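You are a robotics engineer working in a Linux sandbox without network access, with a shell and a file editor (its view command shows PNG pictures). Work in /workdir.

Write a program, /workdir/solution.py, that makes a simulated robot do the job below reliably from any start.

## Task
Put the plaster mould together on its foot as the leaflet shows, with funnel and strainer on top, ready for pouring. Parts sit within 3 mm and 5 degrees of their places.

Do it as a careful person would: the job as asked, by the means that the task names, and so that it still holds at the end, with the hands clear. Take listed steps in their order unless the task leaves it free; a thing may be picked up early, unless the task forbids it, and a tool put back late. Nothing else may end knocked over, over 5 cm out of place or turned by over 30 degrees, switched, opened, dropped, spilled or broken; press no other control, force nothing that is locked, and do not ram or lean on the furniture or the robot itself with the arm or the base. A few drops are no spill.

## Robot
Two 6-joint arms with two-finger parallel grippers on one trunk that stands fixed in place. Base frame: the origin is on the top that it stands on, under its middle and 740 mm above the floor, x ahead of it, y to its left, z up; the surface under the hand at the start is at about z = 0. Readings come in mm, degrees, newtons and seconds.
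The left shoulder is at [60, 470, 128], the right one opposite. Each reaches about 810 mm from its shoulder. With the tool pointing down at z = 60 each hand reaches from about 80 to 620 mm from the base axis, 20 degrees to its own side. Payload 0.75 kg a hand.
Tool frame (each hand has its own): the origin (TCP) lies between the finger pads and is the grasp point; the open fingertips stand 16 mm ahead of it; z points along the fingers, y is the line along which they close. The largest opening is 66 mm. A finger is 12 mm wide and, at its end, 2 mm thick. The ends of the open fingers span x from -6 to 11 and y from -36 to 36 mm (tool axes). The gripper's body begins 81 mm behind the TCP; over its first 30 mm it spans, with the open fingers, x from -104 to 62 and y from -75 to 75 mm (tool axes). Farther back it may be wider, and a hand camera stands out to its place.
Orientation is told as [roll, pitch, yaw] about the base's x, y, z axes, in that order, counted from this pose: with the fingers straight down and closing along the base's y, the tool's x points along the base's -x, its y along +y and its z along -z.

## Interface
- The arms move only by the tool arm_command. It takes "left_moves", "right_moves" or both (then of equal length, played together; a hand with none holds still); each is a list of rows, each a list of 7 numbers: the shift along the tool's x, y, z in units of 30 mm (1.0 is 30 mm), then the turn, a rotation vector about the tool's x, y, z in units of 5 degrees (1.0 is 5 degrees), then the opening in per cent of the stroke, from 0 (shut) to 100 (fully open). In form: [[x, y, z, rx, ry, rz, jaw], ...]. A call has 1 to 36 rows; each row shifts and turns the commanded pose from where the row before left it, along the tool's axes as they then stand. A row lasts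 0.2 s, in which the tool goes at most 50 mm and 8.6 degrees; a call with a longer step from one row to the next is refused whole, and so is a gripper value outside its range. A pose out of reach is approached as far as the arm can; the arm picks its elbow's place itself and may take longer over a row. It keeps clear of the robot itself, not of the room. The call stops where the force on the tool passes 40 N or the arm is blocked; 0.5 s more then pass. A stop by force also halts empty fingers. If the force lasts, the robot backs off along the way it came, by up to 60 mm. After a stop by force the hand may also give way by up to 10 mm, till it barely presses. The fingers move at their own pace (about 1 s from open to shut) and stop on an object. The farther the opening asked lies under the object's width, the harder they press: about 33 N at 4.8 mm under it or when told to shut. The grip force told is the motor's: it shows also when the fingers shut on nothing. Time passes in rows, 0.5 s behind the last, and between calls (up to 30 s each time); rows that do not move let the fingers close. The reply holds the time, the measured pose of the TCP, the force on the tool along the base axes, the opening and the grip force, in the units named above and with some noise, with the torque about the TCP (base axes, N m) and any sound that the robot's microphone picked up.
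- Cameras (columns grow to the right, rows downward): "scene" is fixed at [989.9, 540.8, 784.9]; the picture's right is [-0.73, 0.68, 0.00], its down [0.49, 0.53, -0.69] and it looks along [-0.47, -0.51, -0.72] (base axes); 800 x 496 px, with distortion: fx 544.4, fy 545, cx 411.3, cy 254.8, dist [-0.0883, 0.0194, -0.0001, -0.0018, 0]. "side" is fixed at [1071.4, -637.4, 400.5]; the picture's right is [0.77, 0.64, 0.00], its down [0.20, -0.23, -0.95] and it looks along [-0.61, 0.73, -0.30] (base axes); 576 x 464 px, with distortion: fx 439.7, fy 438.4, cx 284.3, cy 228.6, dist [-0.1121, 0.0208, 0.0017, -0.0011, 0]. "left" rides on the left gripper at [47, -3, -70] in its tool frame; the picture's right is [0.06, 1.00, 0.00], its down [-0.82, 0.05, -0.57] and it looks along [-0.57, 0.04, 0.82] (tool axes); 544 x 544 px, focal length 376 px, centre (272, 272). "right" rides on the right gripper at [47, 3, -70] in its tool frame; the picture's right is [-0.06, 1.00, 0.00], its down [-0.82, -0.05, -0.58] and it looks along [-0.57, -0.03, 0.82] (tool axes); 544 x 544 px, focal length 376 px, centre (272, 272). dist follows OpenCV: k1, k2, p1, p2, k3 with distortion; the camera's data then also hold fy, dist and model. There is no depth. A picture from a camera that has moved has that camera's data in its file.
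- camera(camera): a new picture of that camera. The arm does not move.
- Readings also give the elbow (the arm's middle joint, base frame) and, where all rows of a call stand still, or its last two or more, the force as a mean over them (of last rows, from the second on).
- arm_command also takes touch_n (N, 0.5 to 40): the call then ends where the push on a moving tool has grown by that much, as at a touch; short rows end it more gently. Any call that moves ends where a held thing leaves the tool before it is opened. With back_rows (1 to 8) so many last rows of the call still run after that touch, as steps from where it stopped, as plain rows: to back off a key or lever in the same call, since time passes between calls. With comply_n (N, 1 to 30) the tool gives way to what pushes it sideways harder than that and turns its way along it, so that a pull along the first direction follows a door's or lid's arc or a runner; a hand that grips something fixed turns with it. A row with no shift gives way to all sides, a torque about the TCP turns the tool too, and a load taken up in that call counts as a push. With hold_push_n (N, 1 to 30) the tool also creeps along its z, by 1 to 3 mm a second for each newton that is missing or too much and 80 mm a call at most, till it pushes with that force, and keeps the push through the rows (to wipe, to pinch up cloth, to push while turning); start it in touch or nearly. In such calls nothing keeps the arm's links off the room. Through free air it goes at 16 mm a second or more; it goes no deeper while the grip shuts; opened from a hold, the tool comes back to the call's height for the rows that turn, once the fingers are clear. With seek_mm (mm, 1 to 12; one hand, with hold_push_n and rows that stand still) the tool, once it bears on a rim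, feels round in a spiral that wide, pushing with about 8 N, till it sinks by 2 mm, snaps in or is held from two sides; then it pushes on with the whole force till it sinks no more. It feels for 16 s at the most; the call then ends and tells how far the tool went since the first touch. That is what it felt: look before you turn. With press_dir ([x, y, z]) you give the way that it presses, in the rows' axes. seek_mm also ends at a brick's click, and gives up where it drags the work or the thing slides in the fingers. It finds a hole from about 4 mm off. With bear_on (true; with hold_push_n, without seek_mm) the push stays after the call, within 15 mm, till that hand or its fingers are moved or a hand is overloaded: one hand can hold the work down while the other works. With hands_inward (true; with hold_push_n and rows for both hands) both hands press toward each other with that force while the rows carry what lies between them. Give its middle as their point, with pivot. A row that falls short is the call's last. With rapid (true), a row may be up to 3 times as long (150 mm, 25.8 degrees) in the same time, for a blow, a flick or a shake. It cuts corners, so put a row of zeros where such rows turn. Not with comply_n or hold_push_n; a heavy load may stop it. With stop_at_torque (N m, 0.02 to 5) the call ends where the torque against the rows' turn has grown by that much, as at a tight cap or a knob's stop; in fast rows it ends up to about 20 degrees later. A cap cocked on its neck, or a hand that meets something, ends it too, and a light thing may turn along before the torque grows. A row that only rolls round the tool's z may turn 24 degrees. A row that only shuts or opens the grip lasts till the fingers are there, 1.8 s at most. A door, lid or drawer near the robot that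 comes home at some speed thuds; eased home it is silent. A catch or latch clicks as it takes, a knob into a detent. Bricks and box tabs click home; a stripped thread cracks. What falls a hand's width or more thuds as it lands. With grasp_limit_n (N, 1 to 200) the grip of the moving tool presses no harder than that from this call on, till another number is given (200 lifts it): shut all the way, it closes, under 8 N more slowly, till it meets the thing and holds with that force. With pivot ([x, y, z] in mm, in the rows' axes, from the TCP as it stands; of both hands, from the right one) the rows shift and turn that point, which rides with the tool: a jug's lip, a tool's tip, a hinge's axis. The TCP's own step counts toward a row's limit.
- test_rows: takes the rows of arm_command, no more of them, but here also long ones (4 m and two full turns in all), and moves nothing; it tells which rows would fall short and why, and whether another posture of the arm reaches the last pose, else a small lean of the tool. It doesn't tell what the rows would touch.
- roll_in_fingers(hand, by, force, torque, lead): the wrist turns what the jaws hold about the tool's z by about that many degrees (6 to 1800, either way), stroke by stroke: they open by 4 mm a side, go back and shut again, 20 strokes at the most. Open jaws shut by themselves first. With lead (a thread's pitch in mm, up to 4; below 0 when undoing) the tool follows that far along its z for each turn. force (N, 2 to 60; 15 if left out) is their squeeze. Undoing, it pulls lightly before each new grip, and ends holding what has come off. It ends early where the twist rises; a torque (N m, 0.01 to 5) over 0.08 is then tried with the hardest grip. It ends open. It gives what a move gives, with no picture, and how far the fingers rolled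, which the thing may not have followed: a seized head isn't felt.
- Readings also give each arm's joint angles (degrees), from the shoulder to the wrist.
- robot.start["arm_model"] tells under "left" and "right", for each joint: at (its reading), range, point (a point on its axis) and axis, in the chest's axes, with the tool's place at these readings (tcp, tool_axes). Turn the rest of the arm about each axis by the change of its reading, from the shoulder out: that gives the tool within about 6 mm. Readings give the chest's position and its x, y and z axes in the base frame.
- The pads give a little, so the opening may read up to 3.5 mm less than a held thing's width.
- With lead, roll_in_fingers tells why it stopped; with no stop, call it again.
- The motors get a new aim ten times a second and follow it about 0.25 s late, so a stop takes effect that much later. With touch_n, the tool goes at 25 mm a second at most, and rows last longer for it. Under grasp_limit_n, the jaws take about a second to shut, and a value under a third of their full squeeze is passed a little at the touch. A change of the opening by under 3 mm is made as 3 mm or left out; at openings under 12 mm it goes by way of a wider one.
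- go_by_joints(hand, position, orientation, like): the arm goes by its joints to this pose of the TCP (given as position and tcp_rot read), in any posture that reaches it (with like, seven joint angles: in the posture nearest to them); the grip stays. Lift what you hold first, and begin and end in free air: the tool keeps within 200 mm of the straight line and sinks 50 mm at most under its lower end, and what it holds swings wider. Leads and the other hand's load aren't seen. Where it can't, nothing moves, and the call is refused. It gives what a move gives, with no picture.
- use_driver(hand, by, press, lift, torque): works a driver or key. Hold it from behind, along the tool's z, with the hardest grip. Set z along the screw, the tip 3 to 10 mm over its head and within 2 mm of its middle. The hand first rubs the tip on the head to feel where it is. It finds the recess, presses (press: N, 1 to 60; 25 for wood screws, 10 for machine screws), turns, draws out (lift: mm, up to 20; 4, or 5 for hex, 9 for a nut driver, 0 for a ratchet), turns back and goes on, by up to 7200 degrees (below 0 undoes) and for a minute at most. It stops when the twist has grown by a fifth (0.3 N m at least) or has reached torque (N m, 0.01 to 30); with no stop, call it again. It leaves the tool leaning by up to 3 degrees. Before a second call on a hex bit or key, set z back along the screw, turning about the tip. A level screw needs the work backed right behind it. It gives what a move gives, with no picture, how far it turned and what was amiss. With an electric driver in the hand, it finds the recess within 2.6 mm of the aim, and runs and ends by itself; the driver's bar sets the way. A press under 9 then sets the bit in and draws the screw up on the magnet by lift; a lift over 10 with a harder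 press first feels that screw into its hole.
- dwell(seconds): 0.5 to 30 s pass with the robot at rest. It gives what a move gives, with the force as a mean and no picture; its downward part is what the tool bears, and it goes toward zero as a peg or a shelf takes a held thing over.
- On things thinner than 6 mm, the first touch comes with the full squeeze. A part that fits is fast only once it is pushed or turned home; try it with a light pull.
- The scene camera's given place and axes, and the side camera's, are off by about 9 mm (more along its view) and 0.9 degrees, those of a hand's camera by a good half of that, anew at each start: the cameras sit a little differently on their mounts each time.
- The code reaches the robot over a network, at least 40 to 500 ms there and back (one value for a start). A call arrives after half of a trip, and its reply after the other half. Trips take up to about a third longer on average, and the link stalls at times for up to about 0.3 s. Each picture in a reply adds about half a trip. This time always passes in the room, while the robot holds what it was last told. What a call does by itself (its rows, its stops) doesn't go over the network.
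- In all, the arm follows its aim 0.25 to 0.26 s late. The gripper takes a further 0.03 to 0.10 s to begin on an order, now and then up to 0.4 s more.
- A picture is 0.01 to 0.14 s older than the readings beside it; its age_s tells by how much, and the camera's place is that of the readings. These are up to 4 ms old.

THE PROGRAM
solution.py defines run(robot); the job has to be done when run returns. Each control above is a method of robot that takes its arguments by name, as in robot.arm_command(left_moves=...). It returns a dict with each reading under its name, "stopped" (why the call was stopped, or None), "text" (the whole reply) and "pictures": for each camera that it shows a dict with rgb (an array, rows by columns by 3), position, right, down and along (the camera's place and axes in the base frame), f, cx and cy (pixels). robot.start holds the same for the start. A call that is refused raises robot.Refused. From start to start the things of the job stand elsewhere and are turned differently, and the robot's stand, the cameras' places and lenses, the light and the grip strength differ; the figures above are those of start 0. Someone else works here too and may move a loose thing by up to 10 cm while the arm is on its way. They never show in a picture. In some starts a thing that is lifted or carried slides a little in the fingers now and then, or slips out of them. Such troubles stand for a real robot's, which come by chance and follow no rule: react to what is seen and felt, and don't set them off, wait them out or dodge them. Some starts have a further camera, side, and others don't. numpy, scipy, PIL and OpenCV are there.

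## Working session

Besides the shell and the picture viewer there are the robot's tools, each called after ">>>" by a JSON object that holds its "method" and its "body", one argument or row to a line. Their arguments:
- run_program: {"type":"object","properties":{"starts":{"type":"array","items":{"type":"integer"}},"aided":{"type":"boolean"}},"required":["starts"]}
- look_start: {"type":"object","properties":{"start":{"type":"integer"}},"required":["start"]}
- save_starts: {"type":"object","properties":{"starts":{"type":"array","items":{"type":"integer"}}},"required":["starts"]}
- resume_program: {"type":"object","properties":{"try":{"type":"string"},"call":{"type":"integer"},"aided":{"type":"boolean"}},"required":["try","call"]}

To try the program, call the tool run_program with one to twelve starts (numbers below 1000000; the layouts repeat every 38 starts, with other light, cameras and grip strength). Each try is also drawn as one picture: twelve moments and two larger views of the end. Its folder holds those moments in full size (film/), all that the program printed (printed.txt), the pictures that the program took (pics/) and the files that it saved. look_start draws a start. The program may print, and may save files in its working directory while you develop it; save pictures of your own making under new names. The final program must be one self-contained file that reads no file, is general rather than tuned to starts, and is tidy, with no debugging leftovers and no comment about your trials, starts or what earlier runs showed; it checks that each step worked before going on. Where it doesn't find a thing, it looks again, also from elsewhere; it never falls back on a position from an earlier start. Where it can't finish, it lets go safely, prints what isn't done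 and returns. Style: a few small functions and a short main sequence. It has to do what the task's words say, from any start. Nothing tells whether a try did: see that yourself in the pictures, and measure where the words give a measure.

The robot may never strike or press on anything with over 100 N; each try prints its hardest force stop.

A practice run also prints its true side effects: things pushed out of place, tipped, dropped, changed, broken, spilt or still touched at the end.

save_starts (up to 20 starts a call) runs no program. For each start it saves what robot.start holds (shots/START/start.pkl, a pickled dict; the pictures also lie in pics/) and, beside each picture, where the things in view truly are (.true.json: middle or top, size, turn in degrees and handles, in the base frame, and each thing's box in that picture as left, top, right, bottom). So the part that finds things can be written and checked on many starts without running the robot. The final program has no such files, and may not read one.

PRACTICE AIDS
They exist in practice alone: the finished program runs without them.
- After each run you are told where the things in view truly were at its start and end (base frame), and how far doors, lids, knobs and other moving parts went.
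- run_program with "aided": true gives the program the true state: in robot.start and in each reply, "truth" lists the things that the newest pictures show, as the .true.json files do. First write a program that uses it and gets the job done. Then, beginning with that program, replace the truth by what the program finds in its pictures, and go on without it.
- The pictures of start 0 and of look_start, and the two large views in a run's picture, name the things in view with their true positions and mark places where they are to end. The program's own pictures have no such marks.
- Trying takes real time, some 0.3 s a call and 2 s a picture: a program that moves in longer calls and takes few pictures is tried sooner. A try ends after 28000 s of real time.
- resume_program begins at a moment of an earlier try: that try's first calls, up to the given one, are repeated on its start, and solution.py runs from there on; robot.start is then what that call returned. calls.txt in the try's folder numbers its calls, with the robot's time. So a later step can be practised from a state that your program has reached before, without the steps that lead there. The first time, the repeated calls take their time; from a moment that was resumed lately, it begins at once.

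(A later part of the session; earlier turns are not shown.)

```bash
cd /workdir; cat src/50_room.py src/55_grips.py
```

```text
# ---------------------------------------------------------------- keeping clear

HAND_BOXES = np.array([[(-104, -75, -135), (62, 75, -81)], [(30, -22, -95), (66, 22, -56)]], float)
HAND_CORNERS = np.array([np.where([k & 1, k & 2, k & 4], high, low) for low, high in HAND_BOXES for k in range(8)])


class Bench:
    """The two hands, the parts found so far, and those of them that are built into the mould."""

    def __init__(self, robot):
        self.robot, self.hands = robot, [Hand(robot, "left"), Hand(robot, "right")]
        self.hands[0].other, self.hands[1].other = self.hands[::-1]
        self.things, self.built, self.spots, self.boards, self.middle, self.lost = [], [], set(), set(), 0.0, None
        self.setbacks, self.chance = 0, np.random.default_rng(0)

    @property
    def foot(self):
        return self.built[0]

    @property
    def loose(self):
        return [thing for thing in self.things if thing not in self.built + [hand.load for hand in self.hands]]

    def forget(self, thing):
        """Drops a part that is no longer where it was thought to be, unless a hand has it."""
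        if thing in self.loose:
            self.things.remove(thing)
            self.lost = thing.pivot

    def whims(self, count):
        """Small random costs, which grow with the setbacks, so that what failed is done another way."""
        return self.chance.random(count) * min(1.5, 0.4 * self.setbacks)

    def obstacles(self, hand, skip=()):
        """Points to keep clear of, each followed by the room to leave round it: the leaflet, the
        parts and, if a hand is given, the other arm."""
        groups = [roomy([(LEAFLET_FRONT - 0.52 * z, self.middle + y, z) for z in range(0, 271, 30)
                         for y in np.linspace(-LEAFLET_HALF_WIDTH, LEAFLET_HALF_WIDTH, 15)], 0)]
        groups += [roomy(apply(thing.pose, thing.shape.sparse), 0) for thing in self.things
                   if thing not in skip and not (hand and thing is hand.load)]
        return np.vstack(groups + ([arm_points(hand.other, hand.other.pose)] if hand else []))


def roomy(points, room):
    return np.insert(np.array(points, float), 3, room, axis=1)


def arm_points(hand, pose):
    body = [(x, y, z) for x in np.linspace(-104, 62, 5) for y in np.linspace(-75, 75, 5) for z in (-81, -135)]
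    body += [(x, y, z) for x in (-25, 25) for y in (-45, 45) for z in (-45, -190)] + [(55, 0, -56)]
    forearm = np.linspace(hand.links(hand.joints(pose))[0], apply(pose, (0, 0, -HAND_LENGTH)), 8)
    return np.vstack([roomy(apply(pose, body), 12), roomy(apply(pose, fingertips(hand.width)), 0), roomy(forearm, 60)])


def fingertips(opening):
    return np.array([(x, side * (opening / 2 + 2), 16) for x in (-1.4, 8.6) for side in (-1, 1)])


def box_gap(points, low, high):
    return np.maximum(low - points, points - high).max(-1)


def rod_gap(points, starts, ends):
    ways, offsets = (ends - starts)[:, None], points - starts[:, None]
    share = np.clip((offsets * ways).sum(-1) / (ways ** 2).sum(-1), 0, 1)
    return norm(offsets - share[..., None] * ways, axis=-1)


def clearance(hand, joints, opening, obstacles):
    """For each posture, how far the arm, its gripper and its load stay from obstacles and boards."""
    elbows, poses = hand.links(joints)
    wrists, points = poses[:, :3, 3] - HAND_LENGTH * poses[:, :3, 2], obstacles[:, :3]
    local = (points - poses[:, None, :3, 3]) @ poses[:, :3, :3]
    x, back, out = local[..., 0], 16 - local[..., 2], abs(local[..., 1]) - np.reshape(opening, (-1, 1)) / 2
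    gaps = [np.max([-back, back - 100, -out, out - 2 - 0.45 * back, -1.4 - 0.36 * back - x, x - 8.6 - 0.25 * back], 0),
            box_gap(local, (-45, -45, -230), (45, 45, -81)), rod_gap(points, elbows, wrists) - 45]
    gaps += [box_gap(local, *box) for box in HAND_BOXES]
    if hand.load:
        hull = hand.load.shape.hull
        gaps.append(box_gap(apply(hand.grasp, local), hull.min(0), hull.max(0)))
    lowest = np.minimum((poses[:, 2, :3] @ HAND_CORNERS.T).min(1) + poses[:, 2, 3], wrists[:, 2] - 45)
    return np.minimum((np.min(gaps, 0) - obstacles[:, 3]).min(1), lowest - BOARD_TOP + 4)


def joint_margin(joints):
    return np.minimum(joints - JOINT_RANGE[0], JOINT_RANGE[1] - joints).min(-1)


def way_clearance(hand, corners, obstacles):
    """How far a way through these postures stays from everything, with more room asked in its middle."""
    counts = [int(abs(b - a).dot([1, 1, 0.8, 0.4, 0.4, 0.25]) / 3) + 2 for a, b in zip(corners, corners[1:])]
    joints = np.vstack([np.linspace(a, b, n) for a, b, n in zip(corners, corners[1:], counts)])
    gaps, poses = clearance(hand, joints, max(hand.width, 1), obstacles), hand.links(joints)[1]
    low = apply(inv(hand.grasp), hand.load.shape.sparse) if hand.load else fingertips(hand.width)
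    gaps = np.minimum(gaps, (poses[:, 2, :3] @ low.T).min(1) + poses[:, 2, 3] - BOARD_TOP + 4)
    from_ends = [gaps[end] - 3 + 0.12 * norm(poses[:, :3, 3] - poses[end, :3, 3], axis=1) for end in (0, -1)]
    return (gaps - np.minimum(np.minimum(*from_ends), 16)).min()


def ways(start, end, chance):
    """Ways from one posture to another, the plain ones first: straight, lifted, or roundabout."""
    lifts = [rise * np.array([0, -1 - fold, 2 * fold, 0, -fold, 0]) for rise in (4, 8, 13, 19, 27) for fold in (0, 0.8)]
    yield [start, end]
    for up in lifts:
        yield from ([start, start + up, end + up, end], [start, start + up, end], [start, end + up, end])
    for k in range(120):
        up = lifts[k % len(lifts)]
        yield [start, start + up, (start + end) / 2 + 1.5 * up + chance.normal(0, [18, 14, 14, 20, 20, 20]), end + up, end]


def travel(bench, hand, *goals):
    """Takes the hand to the first of the goals that a clear way leads to. The other hand makes
    room if it is in the way."""
    other = hand.other
    for last_chance in (bool(other.load) or np.allclose(goals[0], home(hand)), True):
        obstacles = bench.obstacles(hand)
        for end in hand.joints(np.array(goals)):
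            if clearance(hand, end[None], hand.width, arm_points(other, other.pose))[0] > (3 if last_chance else 10):
                for corners in ways(hand.posture, end, bench.chance):
                    if joint_margin(np.array(corners[1:])).min() > -5 and way_clearance(hand, corners, obstacles) >= 0:
                        return hand.swing(corners[1:])
        if last_chance:
            raise Trouble(f"no clear way for the {hand.side} arm")
        travel(bench, other, home(other))


def looking(hand, eye, target, roll=0, top=UP):
    """The tool pose with the camera at the eye and aimed at the target."""
    along = unit(np.subtract(target, eye))
    right = unit(np.cross(along, top))
    return make_pose(np.column_stack([right, np.cross(along, right), along]), eye) @ turn("z", roll) @ inv(hand.mount)


def overhead(hand, x, y):
    """The pose nearest to a place from which the camera looks down on it."""
    for back in range(0, 200, 25):
        eye = np.array([x - back, y + back * np.sign(hand.shoulder[1] - y), 410])
        for roll in (0, 15, -15, 30, -30):
            pose = looking(hand, eye, (x + 30, y, 0), roll, top=(1, 0, 0))
            if joint_margin(hand.joints(pose)) > 3:
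                return pose
    raise Trouble(f"the {hand.side} hand cannot look there")


def home(hand):
    return overhead(hand, 400, 0.8 * hand.shoulder[1])


def viewpoints(bench, hand, thing, tools):
    """The poses from which the hand's camera best sees a thing and the mould, while the other
    hand is at any of the tool poses."""
    centre = (thing.pivot + [*bench.foot.pivot[:2], thing.pivot[2] / 2]) / 2
    eyes = [apply(shift(*centre) @ turn("z", azimuth) @ turn("y", -rise), (distance, 0, 0))
            for azimuth in range(0, 360, 15) for rise, distance in ((22, 215), (35, 215), (48, 230), (30, 270))]
    poses = np.array([[looking(hand, eye, centre, roll) for roll in range(0, 360, 45)] for eye in eyes])
    joints = hand.joints(poses)
    obstacles = np.vstack([bench.obstacles(hand), roomy(apply(thing.pose, thing.shape.sparse), 25)]
                          + [arm_points(hand.other, tool) for tool in tools])
    ease = np.minimum(joint_margin(joints), 15) - 0.03 * abs(joints - hand.posture)[..., 3:].sum(-1)
    reachable = joint_margin(joints) > 3
    reachable[reachable] = clearance(hand, joints[reachable], FULL_OPENING, obstacles) > 20
    ease[~reachable] = -np.inf
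    view, options = copy.copy(hand.last_view), []
    for row in np.flatnonzero(reachable.any(1)):
        pose = poses[row, ease[row].argmax()]
        view.pose = pose @ hand.mount
        view.blockers = [Thing(Gripper(FULL_OPENING, 2), inv(hand.mount)), Thing(Gripper(35, 3), inv(view.pose) @ tools[0])]
        seen = [len(visible_edges(view, t, [thing, *bench.built], every=4)) for t in (thing, bench.foot)]
        merit = seen[0] * seen[1] ** 0.3 * (60 + ease[row].max()) / norm(eyes[row] - centre)
        options.append((merit / (1 + bench.whims(1)[0]), pose))
    if not options:
        raise Trouble(f"the {hand.side} hand has nowhere to look from")
    return [pose for _, pose in sorted(options, key=lambda option: -option[0])[:8]]


# ---------------------------------------------------------------- choosing grips and routes

Grip = namedtuple("Grip", "pose held width opening lead_in cost seats")
Route = namedtuple("Route", "cost hand grip path kind")
STAND_OFF, LIFT, DETOUR_COST, DEAD_END_COST = 45, 25, 1.5, 20


def pinches(frames, leans, depth, width, cost=0.0, seats=True):
    """Grips that come along the z of each frame, close along its y and lean about that. The
    fingertips go depth beyond the frame's origin."""
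    poses = [(frame @ turn("y", lean) @ turn("z", flip) @ shift(-3.6, 0, depth - 16), lean)
             for frame in frames for lean in leans for flip in (0, 180)]
    return [Grip(pose, pose, width, min(width + 16, FULL_OPENING), pose @ shift(z=-26), cost + (lean / 30) ** 2, seats)
            for pose, lean in poses]


def across(azimuth, radius, z):
    """A frame that looks down on a part and closes along its radius."""
    return turn("z", azimuth) @ shift(radius, 0, z) @ turn("x", 180) @ turn("z", 90)


def astride(azimuth, radius, z):
    """A frame that looks down on a lug or handle and closes across it."""
    return turn("z", azimuth) @ shift(radius, 0, z) @ turn("y", 180)


def edge_grips(side, roll):
    """Grips for a wall on its back: they come down steeply on one edge, and it rolls into line."""
    frame = across(45 * side, 41.5, 37)
    grips = pinches([frame @ turn("y", 90 * side)], range(-36, 37, 18), 6, 19, roll / 20, seats=False)
    steeper = nudged(np.eye(4), np.array([0, 0, 0, 0, 0, roll * side]), frame[:3, 3])
    return [grip._replace(pose=steeper @ grip.pose, lead_in=steeper @ grip.lead_in, opening=40) for grip in grips]


def scoop_grips():
    """Grips for a wall on its face: one fingertip slides along the table and under its upper end,
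    which tips up into line."""
    tip = shift(11.4, 0, 75.5)
    grips = pinches([tip @ turn("y", 31) @ across(0, FULL_OPENING / 2, 0)], [0], 0, 31, 5, seats=False)
    held = pinches([tip @ across(0, 21, 0)], [0], 0, 31)
    return [grip._replace(held=level.pose, lead_in=shift(3, 0, 18) @ grip.pose, opening=FULL_OPENING)
            for grip, level in zip(grips, held)]


FLIP = turn("x", 180)
GRIPS = {
    WALL: [grip for a in range(-14, 15, 7) for lean in range(-42, 43, 6)
           for grip in pinches([across(a, 30.6, 83)], [lean], 11.5 - (lean / 27) ** 2, 33, (a / 20) ** 2)]
    + [grip for side in (-1, 1) for roll in (15, 28) for grip in edge_grips(side, roll)] + scoop_grips(),
    HOOP: pinches([astride(a, 63, 9) for a in (0, 180)], range(-9, 55, 9), 3, 13.5),
    COLLAR: pinches([across(a, 0, 20) for a in range(0, 360, 15)], (0, 12, 24, 36, 48), 4, 58)
    + pinches([across(a, 0, 17) @ FLIP for a in range(0, 360, 15)], (0, 24, 48, 70, 90), 4, 58, seats=False),
    FUNNEL: pinches([across(a, 39, 60) for a in range(0, 360, 30)], range(-48, 49, 12), 6, 4)
    + pinches([across(a, 0, 9) @ FLIP for a in range(0, 360, 30)], (0, 20, 40, 60, 80), 4, 26.8, seats=False),
    STRAINER: pinches([astride(0, 58, 18)], range(-36, 55, 9), 3, 11.8)
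    + pinches([astride(0, 82, 17) @ FLIP], range(-45, 46, 15), 2, 11.8, seats=False),
}


def grip_costs(hand, shape, paths, grips, obstacles):
    """What it costs to bring a shape along each of the paths by each of the grips; inf where the
    hand cannot get to a path's end, stand off from there, or reach its beginning. A hand that has
    made its grip is allowed a little more."""
    slack = 4 * bool(hand.load)
    grasps, openings = np.array([grip.pose for grip in grips]), np.array([grip.opening for grip in grips])
    firsts, poses = (np.array([path[end] for path in paths])[:, None] for end in (0, -1))
    tools = poses @ grasps
    joints = hand.joints(np.array([tools, tools @ shift(z=-STAND_OFF), firsts @ grasps]))
    margin = joint_margin(joints).min(0)
    floors = (poses[..., 2, :3] @ shape.hull.T).min(-1) + poses[..., 2, 3]
    tips = tools[..., 2, :] @ (3.6, 0, 16, 1) - 5 * abs(tools[..., 2, 0]) - (openings / 2 + 2) * abs(tools[..., 2, 1])
    costs = np.where((margin > -slack) & (tips > floors - 1 - slack / 2), np.maximum(0, 1 - margin / 12), np.inf)
    rows, columns = np.nonzero(np.isfinite(costs))
    bare = copy.copy(hand)
    bare.load = None
    for first in range(0, len(rows), 100):
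        row, column = rows[first:first + 100], columns[first:first + 100]
        gap = np.minimum(*(clearance(bare, stage[row, column], openings[column], obstacles) for stage in joints[:2]))
        costs[row, column] += np.where(gap > 4 - slack, np.maximum(0, 1 - gap / 20), np.inf)
    return costs


def cheapest(hand, shape, paths, grips, costs, obstacles):
    """For each path, the cheapest of the grips with their costs that also serves for it, and that cost."""
    usable = np.flatnonzero(np.isfinite(costs))
    if not len(usable):
        return [None] * len(paths), np.full(len(paths), np.inf)
    held = [grips[k]._replace(pose=grips[k].held) for k in usable]
    totals = grip_costs(hand, shape, paths, held, obstacles) + costs[usable]
    return [grips[k] for k in usable[totals.argmin(1)]], totals.min(1)


def from_above(pose):
    return [shift(z=LIFT) @ pose, pose]


def stages(bench, thing, kind):
    """The places at which a thing may change grips, the nearest to the mould first, and the ways it
    may be turned there: level in the air, at rest on the bare table, or put aside just as it is."""
    if kind == "air":
        places = [(x, bench.middle + y, z) for x in (400, 470) for y in (-170, -90, 0, 90, 170) for z in (160, 230)]
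        turns = [turn("z", yaw) @ turn("y", 90) @ turn("z", spin) for yaw in (-110, -70, 70, 110) for spin in (0, 90, 180, 270)]
        turns += [turn("z", yaw) for yaw in range(0, 360, 30) if thing.shape is WALL]
    else:
        places, rest = sorted(bench.spots), thing.pose if kind == "aside" else thing.shape.rests[0]
        turns = [turn("z", yaw) @ thing.shape.grounded(rest) for yaw in range(0, 360, 15)]
    others, chosen = bench.obstacles(None, [thing])[:, :3], []
    room = norm(apply(turns[0], thing.shape.hull)[:, :2], axis=1).max() + 16
    for place in sorted(places, key=lambda place: norm(place - bench.foot.pivot) + 0.3 * norm(place - thing.pivot)):
        gap = norm((others - place)[:, :2], axis=1)[others[:, 2] > place[2] - 70].min(initial=999)
        if gap > room and all(norm(np.subtract(place, old)) > 35 for old in chosen):
            chosen.append(place)
    return chosen[:20], turns


def detours(bench, thing, kind, starts, finishes):
    """The routes to a change of grips. starts and finishes tell, for each hand, what each grip
    costs before and after that."""
    shape, (places, turns), obstacles = thing.shape, stages(bench, thing, kind), bench.obstacles(None, [thing])
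    for rank, place in enumerate(places):
        paths = [from_above(shift(*place) @ pose) for pose in turns]
        after = {hand: cheapest(hand, shape, paths, GRIPS[shape], finishes[hand], obstacles)[1] for hand in bench.hands}
        for hand, grips, costs in starts:
            chosen, totals = cheapest(hand, shape, paths, grips, costs, obstacles)
            totals += after[hand.other] if kind == "air" else np.minimum(np.minimum(*after.values()), DEAD_END_COST)
            totals += DETOUR_COST + rank / 30 + bench.whims(1)
            yield Route(totals.min(), hand, chosen[totals.argmin()], paths[totals.argmin()], kind)


def awkwardness(bench, poses, obstacles):
    """How ill each of the poses suits a wall that lies on its face and is to be scooped up."""
    scoops = np.min([grip_costs(hand, WALL, poses[:, None], scoop_grips(), obstacles) for hand in bench.hands], (0, 2))
    wrists, middles = (poses @ (0, 0, 250, 1))[:, :3], (poses @ (*WALL.middle, 1))[:, None, :2]
    stretch = np.min([norm(wrists - hand.shoulder, axis=1) for hand in bench.hands], 0)
    crowding = np.maximum(0, 66 - norm(obstacles[:, :2] - middles, axis=2).min(1))
    astray = norm(np.array(sorted(bench.spots))[:, :2] - middles, axis=2).min(1)
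    return np.minimum(scoops, 3) + np.maximum(0, stretch - 560) / 60 + (crowding / 20) ** 2 + astray / 60


def shoves(bench, thing, way):
    """The routes that push a lying wall from one way, along an arc, to where it is easier to grip."""
    frame, obstacles = shift(17, 0, 43) @ turn("x", way), surroundings(bench, thing, bench.hands[0])
    grips = pinches([frame @ shift(y=63) @ turn("y", -90) @ turn("z", 90)], (-15, 0, 15), 0, 28)
    arcs = [(radius, length) for radius in (-400, -130, -70, 70, 130, 400) for length in (45, 70, 95, 120)]
    paths = np.array([[nudged(thing.pose, np.r_[0, 0, 0, 0, 0, -np.degrees(share * length / radius)],
                              apply(thing.pose @ frame, (0, 0, radius))) for share in eased(30)] for radius, length in arcs])
    effort = sum(awkwardness(bench, paths[:, stage], obstacles) for stage in (16, 20, 24))
    effort += np.array(arcs)[:, 1] / 60 + bench.whims(len(arcs))
    for hand in bench.hands:
        rolls = hand.joints(paths[:, [0, -1], None] @ np.array([grip.pose for grip in grips]))[..., 5]
        before = grip_costs(hand, WALL, [from_above(thing.pose)], grips, obstacles) + [grip.cost for grip in grips]
        costs = before + grip_costs(hand, WALL, paths, grips, obstacles) + effort[:, None]
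        costs[abs(rolls[:, 1] - rolls[:, 0]) > 180] = np.inf
        path, grip = np.unravel_index(costs.argmin(), costs.shape)
        yield Route(costs.min(), hand, grips[grip], paths[path], "shove")


def surroundings(bench, thing, hand):
    """What to keep clear of in gripping a thing. A wall that lies on the table is gripped so low
    that the boards count too."""
    in_mould = norm((thing.pivot - bench.foot.pivot)[:2]) < 50
    obstacles = bench.obstacles(hand if hand.other.load else None, [thing] + bench.built * bool(in_mould))
    floor = apply(thing.pose, thing.shape.hull)[:, 2].min()
    if thing.shape is WALL and tilt_of(thing.pose) > 45 and floor < BOARD_TOP / 2:
        boards = [(x, y, floor + BOARD_TOP, 0) for x, y, _ in bench.boards if norm(thing.pivot[:2] - (x, y)) < 160]
        return np.vstack([obstacles, *boards])
    return obstacles


def drops(bench, grips, seat):
    """For each grip, how far over the seat a part has to be let go for the fingers to stay clear of
    the mould; inf if that is too far."""
    skin = np.vstack([apply(inv(seat) @ place_of(bench, thing), thing.shape.skin) for thing in bench.built[-2:]])

    def clear(grip, drop):
        return not Gripper(grip.width, 0).contains(apply(inv(shift(z=drop - 1) @ grip.held), skin)).any()

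    return np.array([next((drop for drop in (0, 1.5, 3) if grip.seats and clear(grip, drop)), np.inf) for grip in grips])


def plan(bench, thing, paths, kinds=("seat", "table", "air"), handing_over=False):
    """The cheapest route for a thing: by one of the paths into its seat, or to a change of grips."""
    shape, grips, beside = thing.shape, GRIPS[thing.shape], bench.obstacles(None, [thing, *bench.built])
    own = np.array([grip.cost for grip in grips]) + bench.whims(len(grips))
    holders, routes = [hand for hand in bench.hands if hand.load is thing], [Route(np.inf, None, None, None, None)]
    misfit = drops(bench, grips, paths[0][-1]) / 2
    if holders and not handing_over:
        starts = [(hand, [hand.grip._replace(held=hand.grasp)], np.zeros(1)) for hand in holders]
        misfit_now = drops(bench, [holders[0].grip], paths[0][-1]) / 2
    else:
        misfit_now, lift = misfit, [from_above(thing.pose)]
        starts = [(hand, grips, own + grip_costs(hand, shape, lift, grips, surroundings(bench, thing, hand))[0])
                  for hand in bench.hands if not hand.load]
    for kind in kinds:
        if kind == "seat":
            for hand, choice, costs in starts:
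                chosen, totals = cheapest(hand, shape, paths, choice, costs + misfit_now, beside)
                routes.append(Route(totals.min(), hand, chosen[totals.argmin()], paths[totals.argmin()], kind))
        else:
            finishes = {hand: own + misfit + grip_costs(hand, shape, paths, grips, beside).min(0) for hand in bench.hands}
            routes += detours(bench, thing, kind, starts, finishes)
        best = min(routes, key=lambda route: route.cost)
        if best.cost < (3 + bench.setbacks / 2 if kind == "seat" and not holders else DEAD_END_COST):
            break
    if not best.hand and not holders and shape is WALL and thing.pose[2, 0] > 0.9 and bench.spots:
        routes += [route for way in range(0, 360, 90) for route in shoves(bench, thing, way)]
    return min(routes, key=lambda route: route.cost)
```

```bash
cd /workdir; cat src/30_vision.py src/35_find.py
```

```text
# ---------------------------------------------------------------- fitting shapes to pictures

EDGE_VARIANCE = 2.0


class View:
    """A picture without distortion, and the pose of its camera (x right, y down, z along)."""

    def __init__(self, picture):
        self.rgb = np.ascontiguousarray(picture["rgb"])
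        self.focus = np.array([picture["f"], picture.get("fy", picture["f"])], float)
        self.centre = np.array([picture["cx"], picture["cy"]]) - 0.5
        if "dist" in picture:
            lens = np.array([[self.focus[0], 0, self.centre[0]], [0, self.focus[1], self.centre[1]], [0, 0, 1]])
            self.rgb = cv2.undistort(self.rgb, lens, np.array(picture["dist"], float))
        left, _, right = np.linalg.svd(np.column_stack([picture[axis] for axis in ("right", "down", "along")]))
        self.pose = make_pose(left @ right, picture["position"])
        self.size = np.array(self.rgb.shape[1::-1])
        self.smooth = cv2.GaussianBlur(self.rgb.astype(np.float32), (0, 0), 0.75)
        self.grain = max(0.5, float(np.median(abs(np.diff(self.smooth, axis=1)))))
        self.doubt, self.blockers, self.cache = None, [], {}

    @property
    def pivot(self):
        return self.pose[:3, 3]

    def project(self, points):
        local = (points - self.pose[:3, 3]) @ self.pose[:3, :3]
        return local[..., :2] / np.maximum(local[..., 2:], 1.0) * self.focus + self.centre

    def rays(self, pixels):
        return np.insert((pixels - self.centre) / self.focus, 2, 1.0, axis=-1) @ self.pose[:3, :3].T

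    def ground(self, pixels, height):
        rays = self.rays(np.asarray(pixels, float))
        return self.pose[:3, 3] + rays * (height - self.pose[2, 3]) / np.minimum(rays[..., 2:], -1e-3)

    def shows(self, pixels, border=3):
        return ((pixels > border) & (pixels < self.size - 1 - border)).all(-1)

    def trace(self, pose, edges):
        """Where edges at this pose lie in the picture, and the picture's directions across them."""
        pixels = self.project(apply(pose, edges[:, :3]))
        along = self.project(apply(pose, edges[:, :3] + 0.1 * edges[:, 3:])) - pixels
        return pixels, unit(along)[:, ::-1] * [-1, 1]

    def sample(self, pixels, across, offsets, sideways=0.0):
        spots = (pixels + across[:, ::-1] * [-sideways, sideways])[:, None] + across[:, None] * offsets[:, None]
        spots = spots.astype(np.float32)
        return cv2.remap(self.smooth, spots[..., 0], spots[..., 1], cv2.INTER_CUBIC, borderMode=cv2.BORDER_REPLICATE)

    def steps_across(self, pixels, across, span):
        """The offsets at which the colour steps, within span of each pixel, and how clearly (0 to 1)."""
        offsets = np.arange(-span - 1, span + 1.1, 0.5)
        colours = sum(self.sample(pixels, across, offsets, sideways) for sideways in (-1.3, 0, 1.3)) / 3
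        slope = norm(colours[:, 2:] - colours[:, :-2], axis=2) / 1.73
        where, strength = peaks(slope, offsets[1:-1])
        return where, np.clip((strength - 1.5 * self.grain) / (5 + 2 * self.grain), 0, 3) ** 0.5


def peaks(curves, offsets):
    """The refined place and the height of each local maximum; the height is 0 elsewhere."""
    before, here, after = curves[:, :-2], curves[:, 1:-1], curves[:, 2:]
    fine = 0.5 * (before - after) / np.minimum(before - 2 * here + after, -1e-6)
    return (offsets[1:-1] + np.clip(fine, -0.5, 0.5) * (offsets[1] - offsets[0]),
            np.where((here > before) & (here >= after), here, 0))


def hidden(points, eye, blockers):
    """Which of the points the blockers hide from the eye."""
    result = np.zeros(len(points), bool)
    for blocker in blockers:
        shape, local = blocker.shape, inv(blocker.pose)
        starts, end = apply(local, points), apply(local, eye)
        ways = unit(end - starts)
        nearest = ((shape.middle - starts) * ways).sum(1)
        half = np.sqrt(np.maximum(shape.radius ** 2 - ((shape.middle - starts) ** 2).sum(1) + nearest ** 2, 0))
        first, last = np.maximum(nearest - half, 0.8), np.minimum(nearest + half, norm(end - starts, axis=1) - 8)
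        test = np.flatnonzero((last > first) & ~result)
        if len(test):
            along = np.linspace(first[test], last[test], 110, axis=1, dtype=np.float32)[..., None]
            spots = starts[test, None].astype(np.float32) + ways[test, None].astype(np.float32) * along
            result[test] = shape.contains(spots).any(1)
    return result


def grippers_in(view):
    return [Thing(blocker.shape, view.pose @ blocker.pose) for blocker in view.blockers]


def visible_edges(view, thing, others=(), every=1):
    eye = view.pose[:3, 3]
    edges = thing.shape.edges(apply(inv(thing.pose), eye))[::every]
    points = apply(thing.pose, edges[:, :3])
    not_end_on = abs(((edges[:, 3:] @ thing.pose[:3, :3].T) * unit(eye - points)).sum(1)) < 0.93
    keep = not_end_on & view.shows(view.project(points))
    blockers = [thing] + [other for other in others if other is not thing] + grippers_in(view)
    return edges[keep][~hidden(points[keep], eye, blockers)]


def edge_equations(view, thing, edges, span):
    """The colour steps near each edge point, and how the point moves in the picture with a
    small shift of the thing or a turn of it about the origin."""
    pixels, across = view.trace(thing.pose, edges)
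    points = apply(thing.pose, edges[:, :3])
    local = (points - view.pose[:3, 3]) @ view.pose[:3, :3]
    pull = across * view.focus / local[:, 2:]
    pull = np.column_stack([pull, -(pull * local[:, :2]).sum(1) / local[:, 2]]) @ view.pose[:3, :3].T
    where, clear = view.steps_across(pixels, across, span)
    return points, pull, where, clear * view.shows(pixels)[:, None]


def adjust(views, things, spans, free, priors=None, edges=None, others=()):
    """Moves the free ones of the views and things till the edges lie on the pictures, looking spans
    pixels far, round by round. Each thing's score becomes the share of its edges that were found.
    Gives the doubt that is left."""
    priors = priors or [item.pose for item in free]
    edges = edges or [[visible_edges(view, thing, [*things, *others]) for thing in things] for view in views]
    pairs = [(v, t, e) for v, row in zip(views, edges) for t, e in zip(things, row) if len(e) > 5]
    stiffness = EDGE_VARIANCE * inv(block_diag(*[item.doubt for item in free]))
    for thing in things:
        thing.score, thing.seen = 0.0, 0
    if not pairs:
        return EDGE_VARIANCE * inv(stiffness)
    for span in spans:
        blocks = []
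        for view, thing, seen in pairs:
            points, pull, where, clear = edge_equations(view, thing, seen, span)
            signs = [(item is thing) - (item is view) for item in free]
            slope = np.hstack([sign * np.hstack([pull, np.radians(np.cross(points - item.pivot, pull))])
                               for sign, item in zip(signs, free)])
            blocks.append((slope, where, clear, np.full(len(points), things.index(thing))))
        slope, where, clear, owner = (np.concatenate(column) for column in zip(*blocks))
        drift = np.concatenate([step_between(prior, item.pose, item.pivot) for prior, item in zip(priors, free)])
        step, rows = np.zeros(len(drift)), np.arange(len(slope))
        for width in np.array([0.6, 0.45, 0.33, 0.25]) * span:
            misses = where - (slope @ step)[:, None]
            best = (clear / (1 + (misses / (1.5 * width)) ** 2)).argmax(1)
            miss, found = misses[rows, best], np.minimum(clear[rows, best], 1)
            weighted = slope.T * (found / (1 + (miss / width) ** 2) ** 2 / max(1.0, width) ** 2)
            step = np.linalg.solve(weighted @ slope + stiffness, weighted @ where[rows, best] - stiffness @ drift)
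        for k, item in enumerate(free):
            item.pose = nudged(item.pose, step[6 * k:6 * k + 6], item.pivot)
    for k, thing in enumerate(things):
        thing.seen = (owner == k).sum()
        thing.score = float((found * np.exp(-miss ** 2))[owner == k].sum() / max(30, thing.seen))
    return EDGE_VARIANCE * inv(weighted @ slope + stiffness)


def edge_maps(view):
    """For each of eight directions, how clearly the colour steps that way at each pixel."""
    if "edges" not in view.cache:
        blurred = cv2.GaussianBlur(view.smooth, (0, 0), 0.8)
        dx, dy = cv2.Sobel(blurred, -1, 1, 0) / 8, cv2.Sobel(blurred, -1, 0, 1) / 8
        total = np.sqrt((dx ** 2 + dy ** 2).mean(2)) + 1e-6
        clear = np.clip((total - view.grain) / (4 + view.grain), 0, 1.5) ** 0.7
        maps = [np.sqrt(((dx * np.cos(a) + dy * np.sin(a)) ** 2).mean(2)) / total for a in np.arange(8) * np.pi / 8]
        view.cache["edges"] = [(clear * share ** 6).astype(np.float32) for share in maps]
    return view.cache["edges"]


def sum_of_shifts(maps, pixels, reach):
    """The mean of maps[k] at pixels[k] + shift, for all shifts up to reach."""
    total = np.zeros((2 * reach + 1, 2 * reach + 1), np.float32)
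    for layer, (x, y) in zip(maps, np.round(pixels).astype(int) - reach):
        window = layer[max(y, 0):max(y + 2 * reach + 1, 0), max(x, 0):max(x + 2 * reach + 1, 0)]
        total[max(-y, 0):max(-y, 0) + window.shape[0], max(-x, 0):max(-x, 0) + window.shape[1]] += window
    return total / max(len(pixels), 1)


def edge_shifts(view, maps, things, edges, reach):
    """How well the things' edges lie on the picture, for all shifts up to reach."""
    pixels, across = (np.vstack(x) for x in zip(*[view.trace(t.pose, e) for t, e in zip(things, edges)]))
    directions = np.round(np.arctan2(across[:, 1], across[:, 0]) * 8 / np.pi).astype(int) % 8
    return sum_of_shifts([maps[k] for k in directions], pixels, reach)


def sideways_step(view, point, pixels):
    """The shift that moves a point by so many pixels in the picture."""
    depth = (point - view.pose[:3, 3]) @ view.pose[:3, 2]
    return view.pose[:3, :2] @ (pixels / view.focus * depth)


def steps_within(limit, spacing):
    return np.arange(-int(limit / spacing), int(limit / spacing) + 1) * spacing


def turned_poses(thing, pose):
    """The pose, and others spun or tipped from it as far as the thing's doubt makes likely."""
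    tip, _, spin = np.sqrt(thing.doubt.diagonal()[3:])
    spun = [pose @ turn("z", angle) for angle in steps_within(1.6 * spin * bool(thing.shape.spin), 4)]
    tips = [np.r_[0, 0, 0, apply(turn("z", way), (1.5 * tip, 0, 0))] for way in range(0, 360 * (tip > 6), 60)]
    return spun + [nudged(pose, step, apply(pose, thing.shape.middle)) for step in tips]


def track(view, things, free, reach, others=(), tries=5):
    """Fits the view to the things, or the one thing to the view, whichever is free, from up to
    reach mm off. Gives the share of the edges that were found."""
    prior, sign = free.pose, -1 if free is view else 1
    edges = [visible_edges(view, thing, [*things, *others]) for thing in things]
    counts = np.array([len(seen) for seen in edges])
    if counts.sum() < 20:
        return 0.0
    centre = np.vstack([apply(t.pose, e[:, :3]) for t, e in zip(things, edges)]).mean(0)
    distance, guesses = norm(centre - view.pivot), []
    pixels = int(min(110, reach * view.focus[0] / distance) + 2)
    for depth in steps_within(min(reach, 24), distance / 25):
        for turned in [prior] if free is view else turned_poses(free, prior):
            free.pose = shift(*(depth * unit(centre - view.pivot))) @ turned
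            scores = edge_shifts(view, edge_maps(view), things, [seen[::2] for seen in edges], pixels)
            _, best, _, place = cv2.minMaxLoc(cv2.GaussianBlur(scores, (0, 0), 1.5))
            guesses.append((best, shift(*sign * sideways_step(view, centre, np.subtract(place, pixels))) @ free.pose))
    results = []
    for free.pose in [prior] + [pose for _, pose in sorted(guesses, key=lambda guess: -guess[0])[:tries]]:
        adjust([view], things, (9, 6, 4, 3, 2), [free], [prior], [edges])
        results.append((counts @ [thing.score for thing in things], free.pose))
    free.pose = max(results, key=lambda result: result[0])[1]
    view.doubt_left = adjust([view], things, (4, 3, 2, 2), [free], [prior], others=others)
    return counts @ [thing.score for thing in things] / counts.sum()


FINGER_EDGES = [((8.85, 2.19, 15), (13.93, 12.88, -10)), ((-0.37, -0.09, 15.8), (7.13, -0.09, 15.8)),
                ((-1.87, 0.1, 14), (-16.01, 4.04, -25))]


def fit_mount(view, mount, width):
    """The camera's true pose in the tool frame, from the outline of the dark fingers in its
    picture, and the share of that outline found."""
    sides = [np.vstack([line(*np.add(ends, (0, width / 2, 0)) * (1, side, 1), 1.0) for ends in FINGER_EDGES])
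             for side in (-1, 1)]
    cores = np.repeat([(4, -width / 2 - 2, 0), (4, width / 2 + 2, 0)], len(sides[0]), axis=0)
    edges, fingers, stiffness = np.vstack(sides), Thing(None, np.eye(4)), np.array([4, 4, 6, 0.4, 0.4, 0.4]) ** -2
    view.pose, rows = mount, np.arange(len(edges))
    for span in (50, 35, 25, 15, 10, 6, 4, 3):
        pixels, across = view.trace(fingers.pose, edges)
        outward = np.sign(((pixels - view.project(cores)) * across).sum(1))[:, None]
        offsets = np.arange(-span - 3, span + 3.1, 0.5)
        grey = view.sample(pixels, across * outward, offsets).mean(2)
        where, rise = peaks((grey[:, 7:-5] - grey[:, 5:-7]) * (grey[:, :-12] < 90), offsets[6:-6])
        best = (rise * np.exp(-0.5 * (where / span) ** 2)).argmax(1)
        target, found = where[rows, best], (rise[rows, best] > 4) & view.shows(pixels)
        points, pull = edge_equations(view, fingers, edges, 1)[:2]
        slope = -outward * np.hstack([pull, np.radians(np.cross(points - view.pose[:3, 3], pull))])
        drift, step = step_between(mount, view.pose, view.pose[:3, 3]), np.zeros(6)
        for _ in range(5):
            weight = found / ((span / 5) ** 2 + (target - slope @ step) ** 2)
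            step = np.linalg.solve((slope.T * weight) @ slope + np.diag(stiffness),
                                   (slope.T * weight) @ target - stiffness * drift)
        view.pose = nudged(view.pose, step, view.pose[:3, 3])
    return view.pose, np.mean(found & (abs(target - slope @ step) < 0.7))


# ---------------------------------------------------------------- finding parts on the table

WORK_AREA = np.array([[200, -660], [720, 660]])
LEAFLET_FRONT, LEAFLET_HALF_WIDTH = 290, 245
BOARD_TOP = 10


def loose(shape, reach=12):
    """How far a resting part may lie off a guess. Flat parts may lean on the edge of a board."""
    lean = 10 if shape in (HOOP, STRAINER) else 3
    return doubt(reach, reach, reach, lean, lean, 8)


def grown(mask, pixels):
    return cv2.dilate(mask.astype(np.uint8), cv2.getStructuringElement(cv2.MORPH_ELLIPSE, (2 * pixels + 1,) * 2)) > 0


def closed(mask, pixels):
    return ~grown(~grown(mask, pixels), pixels)


def mark_colours(view, middle):
    """Marks the free pixels, which show the work area clear of the fingers, those of them that are
    paler, bluer or redder than the wood, and which wood is the table's and which a board's."""
    grid = np.stack(np.meshgrid(*(np.arange(4, size, 8) for size in view.size)), -1)
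    ground = view.ground(grid, 20)
    covered = hidden(ground.reshape(-1, 3), view.pose[:3, 3], grippers_in(view)).reshape(grid.shape[:2])
    free = ~grown(covered, 1) & ((ground[..., :2] > WORK_AREA[0]) & (ground[..., :2] < WORK_AREA[1])).all(-1)
    free &= (ground[..., 0] > LEAFLET_FRONT + 5) | (abs(ground[..., 1] - middle) > LEAFLET_HALF_WIDTH)
    view.free = cv2.resize(free.astype(np.uint8), view.size, interpolation=cv2.INTER_NEAREST) > 0
    log = np.log(cv2.GaussianBlur(view.smooth, (0, 0), 1) + 5)
    blue, red = (tint - np.median(tint[view.free]) for tint in (log[..., 2] - log[..., 0], log[..., 0] - log[..., 1]))
    masks = {"pale": (blue > 0.135) & (blue < 0.62), "blue": blue > 0.62, "red": red > 0.27}
    view.masks = {colour: mask & view.free for colour, mask in masks.items()}
    wood = view.free & ~grown(masks["pale"] | masks["blue"] | masks["red"], 2)
    purple = cv2.GaussianBlur(log @ (0.4, -1, 0.53), (0, 0), 2)
    view.table = wood & (purple < np.percentile(purple[wood], 25) + 0.045)
    view.board = wood & ~view.table


def silhouette(view, thing):
    pixels = view.project(apply(thing.pose, thing.shape.skin))
    mask = np.zeros(view.rgb.shape[:2], bool)
    mask[tuple(np.round(pixels[view.shows(pixels, 0)]).astype(int).T[::-1])] = True
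    return closed(mask, 3)


def in_plain_view(view, thing):
    pixels = view.project(apply(thing.pose, thing.shape.skin))
    return view.shows(pixels).all() and view.free[tuple(pixels.astype(int).T[::-1])].mean() > 0.9


def resting_things(shape):
    """The ways in which a shape may rest, the usual ones first, each with how likely it is."""
    for rest in shape.rests:
        for yaw in range(0, (shape.spin or 1) if abs(rest[2, 2]) > 0.99 else 360, 18):
            yield Thing(shape, shift(z=5) @ turn("z", yaw) @ rest, loose(shape)), 1 if rest is shape.rests[0] else 0.88


def explain(view, maps, seed, blob, shapes, known):
    """The resting part that best explains a blob of colour round a pixel, and how well."""
    guesses = []
    for shape in shapes:
        for thing, likely in resting_things(shape):
            thing.pose = shift(*(view.ground(seed, thing.pivot[2]) - thing.pivot)) @ thing.pose
            edges = visible_edges(view, thing, known, every=2)
            if len(edges) > 30:
                reach = int(45 * view.focus[0] / norm(thing.pivot - view.pivot))
                _, best, _, place = cv2.minMaxLoc(edge_shifts(view, maps, [thing], [edges], reach))
                middle = view.ground(view.project(thing.pivot) + place - reach, thing.pivot[2])
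                thing.pose = shift(*(middle - thing.pivot)) @ thing.pose
                guesses.append((best * overlap(view, thing, blob), likely, thing))
    results = [(0.0, None)]
    for _, likely, thing in sorted(guesses, key=lambda guess: -guess[0])[:8]:
        results.append((likely * track(view, [thing], thing, 6, known, tries=2) * overlap(view, thing, blob), thing))
    return max(results, key=lambda result: result[0])


def overlap(view, thing, blob):
    """How well a thing and a blob of its colour cover each other."""
    shown, mask = silhouette(view, thing) & view.free, view.masks[thing.shape.colour]
    return np.sqrt(grown(mask, 2)[shown].mean() * grown(shown, 2)[blob & mask].mean()) if shown.any() else 0.0


def find_parts(view, shapes, known):
    """The parts of these shapes that are in plain view beside the known things."""
    found = []
    for colour, mask in view.masks.items():
        wanted = [shape for shape in shapes if shape.colour == colour]
        near = grown(mask, 4) | ~view.free
        maps = [cv2.GaussianBlur(layer * near - 0.5 * ~near, (0, 0), 1.5) for layer in edge_maps(view)]
        left = closed(mask, 50 if colour == "red" else 3)
        for thing in known:
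            left &= ~grown(closed(silhouette(view, thing), 50), 6)
        for _ in range(8 if wanted else 0):
            _, depth, _, seed = cv2.minMaxLoc(cv2.distanceTransform(left.astype(np.uint8), cv2.DIST_L2, 3))
            if depth < 9:
                break
            blob = cv2.connectedComponents(left.astype(np.uint8))[1]
            blob = blob == blob[seed[::-1]]
            seed = np.clip(np.mean(np.nonzero(blob), 1)[::-1], np.subtract(seed, 30), np.add(seed, 30))
            merit, best = explain(view, maps, seed, blob, wanted, [*known, *found]) if mask[blob].any() else (0, None)
            if merit > 0.45 and in_plain_view(view, best):
                found.append(best)
                blob = grown(closed(silhouette(view, best), 50), 8)
            left &= ~blob
    return found


def places_in(view, mask, spacing, outline):
    """The places of a grid on the table round which all points of the outline show in the mask."""
    places = np.mgrid[340:661:spacing, -560:561:spacing, 0:1].reshape(3, -1).T
    pixels = view.project(places[:, None] + outline)
    seen = view.shows(pixels).all(1)
    columns, rows = np.moveaxis(pixels[seen].astype(int), -1, 0)
    return {tuple(place) for place in places[seen][mask[rows, columns].mean(1) > 0.995]}


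def bare_spots(view):
    """The places where the picture shows a hand's breadth of bare table."""
    return places_in(view, view.table, 20, np.vstack([ring(radius, 0, 180)[:, :3] for radius in (12, 30, 47)]))


def board_spots(view, old):
    """The places that a board covers, by the picture and the old ones that it does not show bare."""
    top = [(0, 0, BOARD_TOP)]
    return old - places_in(view, view.table, 10, top) | places_in(view, ~closed(~view.board, 6), 10, top)
```

```bash
cd /workdir; cat dev/dbg.py; ls runs | tail -12; cat sum.sh show.sh
```

```text
# ================= development hooks (not part of the final program)
import pickle, time, traceback, os
np.set_printoptions(suppress=True, precision=1, linewidth=220)
DBG = dict(n=0, truth=[], bench=None, log=[])
_SH={'mould foot':(FOOT,(0,0,15),0),'mould wall':(WALL,(12.6,25.2,45),60),'mould hoop':(HOOP,(0,0,9),0),'pouring collar':(COLLAR,(0,0,15.25),0),'slip funnel':(FUNNEL,(0,0,32),0),'slip strainer':(STRAINER,(26,0,10.5),0)}
def _now(): return max(h.reading['time'] for h in DBG['bench'].hands) if DBG['bench'] else 0
_F=open('dbg.txt','w')
def _say(*a): print('%5.0f'%_now(), *a, file=_F, flush=True)
def _p(T): return '%s yaw %.1f tilt %.1f'%(T[:3,3], bearing(T[:,0]), tilt_of(T))
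def _shot(view, things, tag):
    k=1.5; im=cv2.resize(view.rgb,None,fx=k,fy=k,interpolation=cv2.INTER_CUBIC)
    for t in things:
        for q in view.project(apply(t.pose,visible_edges(view,t,DBG['bench'].things)[:,:3]))*k+0.25:
            cv2.circle(im,tuple(np.round(q*16).astype(int).tolist()),12,(0,255,0),-1,cv2.LINE_AA,4)
    cv2.imwrite('d%03d_%s.jpg'%(view.number,tag),im[...,::-1],[1,88])
def _hook(name, after=None, before=None, owner=None):
    old = getattr(owner,name) if owner else globals()[name]
    def new(*a, **k):
        if before: before(*a, **k)
        r = old(*a, **k)
        if after: after(r, *a, **k)
        return r
    setattr(owner,name,new) if owner else globals().__setitem__(name,new)
class _Spy:
    def __init__(s, robot): s._r=robot; s.start=robot.start; s.Refused=robot.Refused; s.calls=0
    def __getattr__(s, name):
        def call(**k):
            r=getattr(s._r,name)(**k); s.calls+=1; DBG['calls']=s.calls
            if 'truth' in r: DBG['truth']=r['truth']
            if r.get('stopped'): _say('STOPPED',name,r['stopped'])
            for l in r.get('text','').split('\n'):
                if 'sound' in l or 'heard' in l: _say('SOUND',l)
            if name=='camera': DBG['pic']=r['pictures'][k['camera']]
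            return r
        return call
def _view(v,hand):
    DBG['n']+=1; v.number=DBG['n']
    DBG['log'].append(dict(n=v.number,call=DBG['calls'],side=hand.side,pose=v.pose,posture=hand.posture,error=hand.error,mount=hand.mount,doubt=v.doubt,truth=DBG['truth'],meta={k:x for k,x in DBG['pic'].items() if k!='rgb'},
        blockers=[(b.shape.width,b.shape.margin,b.pose) for b in v.blockers],things=[(t.shape.name,t.pose,t in DBG['bench'].built,t is hand.load,t is hand.other.load) for t in DBG['bench'].things]))
def _truth(thing):
    c=[t for t in DBG['truth'] if t['name'] in _SH and _SH[t['name']][0] is thing.shape]
    if not c: return ''
    sh,mid,y=_SH[c[0]['name']]; p=apply(thing.pose@turn('z',-y),mid); t=min(c,key=lambda t:norm(t['centre']-p))
    f=[t for t in DBG['truth'] if t['name']=='mould foot']; b=DBG['bench'].built
    o=np.subtract(f[0]['centre'],b[0].pivot) if f and b else 0
    return 'est-true %s yaw %.1f truetilt %s'%(p+o-t['centre'], wrap(bearing(thing.pose[:,0])-y-t['yaw'],sh.spin) if sh.spin else 0, t['tilt'])
_hook('__init__',lambda r,b,robot: DBG.update(bench=b),owner=Bench)
_hook('view',_view,owner=Hand)
_hook('survey_view',lambda v,b,h:(_shot(h.last_view,b.things,'survey'),_say('survey',h.last_view.number,h.side,h.error,[t.shape.name for t in b.things])))
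_hook('survey',lambda r,b,*a,**k:DBG['n']>DBG['n0'] and [_say('   ',t.shape.name,_p(t.pose),'%.2f'%t.score,_truth(t)) for t in b.things if t not in b.built[1:]],lambda *a,**k:DBG.update(n0=DBG['n']))
def _sight(r,b,v,t,reach,*a,**k):
    _shot(v,[t],'sight'); _say(' sight',v.number,t.shape.name,'%.2f'%t.score,'moved',step_between(DBG['was'],t.pose,t.pivot),_truth(t))
_hook('sight',_sight,lambda b,v,t,*a,**k: DBG.update(was=t.pose))
def _locate(v,b,h,reach,*a,**k):
    if reach>8: _shot(v,b.built,'locate'); _say(' locate',v.number,h.side,h.error,[round(t.score,2) for t in b.built])
_hook('locate',_locate)
_hook('shove',lambda r,b,t,ro:_say('SHOVE from',t.pivot,bearing(t.pose[:3,2]),step_between(ro.path[0],ro.path[-1],t.pivot)))
_hook('plan',lambda r,b,t,*a,**k:_say('PLAN none',t.shape.name,_p(t.pose)) if not r.hand else _say('PLAN',t.shape.name,r.kind,r.hand.side,'cost %.2f'%r.cost,'grip','az %.0f'%bearing(r.grip.pose[:3,3]),'lean %.0f'%(180-tilt_of(r.grip.pose)),'goal',_p(r.path[-1]),'call',DBG.get('calls')))
_hook('measure',lambda r,b,u:[(_shot(h.last_view,b.built+u,'both'),_say('   both',[round(t.score,2) for t in b.built+u],h.load.seen,_truth(h.load))) for h in b.hands if h.load])
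_hook('set_opening',lambda r,h,o:_say(' jaw',h.side,'%.0f'%o,'->',h.width),owner=Hand)
_hook('watch',lambda r,b,h,*a,**k:_say('   at',(inv(b.built[0].pose)@h.load.pose)[:3,3],'yaw %.1f tilt %.1f'%(bearing(h.load.pose[:,0]),tilt_of(h.load.pose)),'w',h.width,'trim',h.trim+h.sag))
_hook('misplaced',lambda r,b,*a,**k:[_shot(h.last_view,b.built,'measure') for h in b.hands]+[_say('  built',t.shape.name,_p(inv(b.built[0].pose)@t.pose),'%.2f'%t.score,t.seen,_truth(t),'WRONG'*(t in r)) for t in b.built[1:]])
_hook('__init__',lambda r,e,*a:_say('TROUBLE',*a,'call',DBG.get('calls')),owner=Trouble)
def _follow(r,h,path,**k):
    q=np.array(h.reading[h.side+'_joint angles']); e=h.pose[:3,3]-h.links(path[-1])[1][:3,3]
    DBG['moves'].append(dict(call=DBG['calls'],side=h.side,path=path,q0=DBG['q0'],got=h.joints(h.pose),q=q,aim=h.aim,read=h.read_pose,trim=h.trim,sag=h.sag,error=h.error,F=h.reading[h.side+'_contact_force'],load=h.load and h.load.shape.name))
    if DBG.get('verbose'): _say('      mv',DBG['calls'],h.side[0],len(path),'dq',path[-1]-DBG['q0'],'miss q',h.joints(h.pose)-path[-1],'xyz',e,'q',path[-1])
DBG['moves']=[]; DBG['verbose']=0
_hook('follow',lambda r,h,p,*a,**k:_follow(r,h,p),lambda h,*a,**k: DBG.update(q0=h.joints(h.pose)),owner=Hand)
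_run=run
def run(robot):
    t0=time.process_time()
    try: _run(_Spy(robot))
    except Exception: _say(traceback.format_exc()); print(traceback.format_exc()[-400:])
    pickle.dump(DBG['log'],open('log.pkl','wb')); pickle.dump(DBG['moves'],open('moves.pkl','wb')); _say('END cpu %.0f'%(time.process_time()-t0),'views',DBG['n'])
020_start19
020_start6
020_start7
021_start19
021_start6
021_start7
022_start12
022_start13
022_start14
022_start15
022_start8
022_start9
#!/bin/bash
# sum.sh RUNPREFIX : troubles and end state per start
for d in runs/$1_start*; do echo "== $d $(tail -1 $d/dbg.txt | sed 's/  */ /g') | $(tail -1 $d/printed.txt | cut -c1-80)"; grep "TROUBLE\|SOUND\|Error" $d/dbg.txt | sed 's/  */ /g; s/TROUBLE //' | cut -c1-110 | head -${2:-8}; done
#!/bin/bash
# show.sh run [from to] : compact debug log
awk -v a=${2:-0} -v b=${3:-99999} '$1+0>=a && $1+0<=b' runs/$1/dbg.txt | grep -v "${4:-XXXX}" | sed 's/  */ /g; s/\[ /[/g' | cut -c1-150 | awk '{k=$0; sub(/^ *[0-9]+ /,"",k); if(k!=p) print; p=k}'
```

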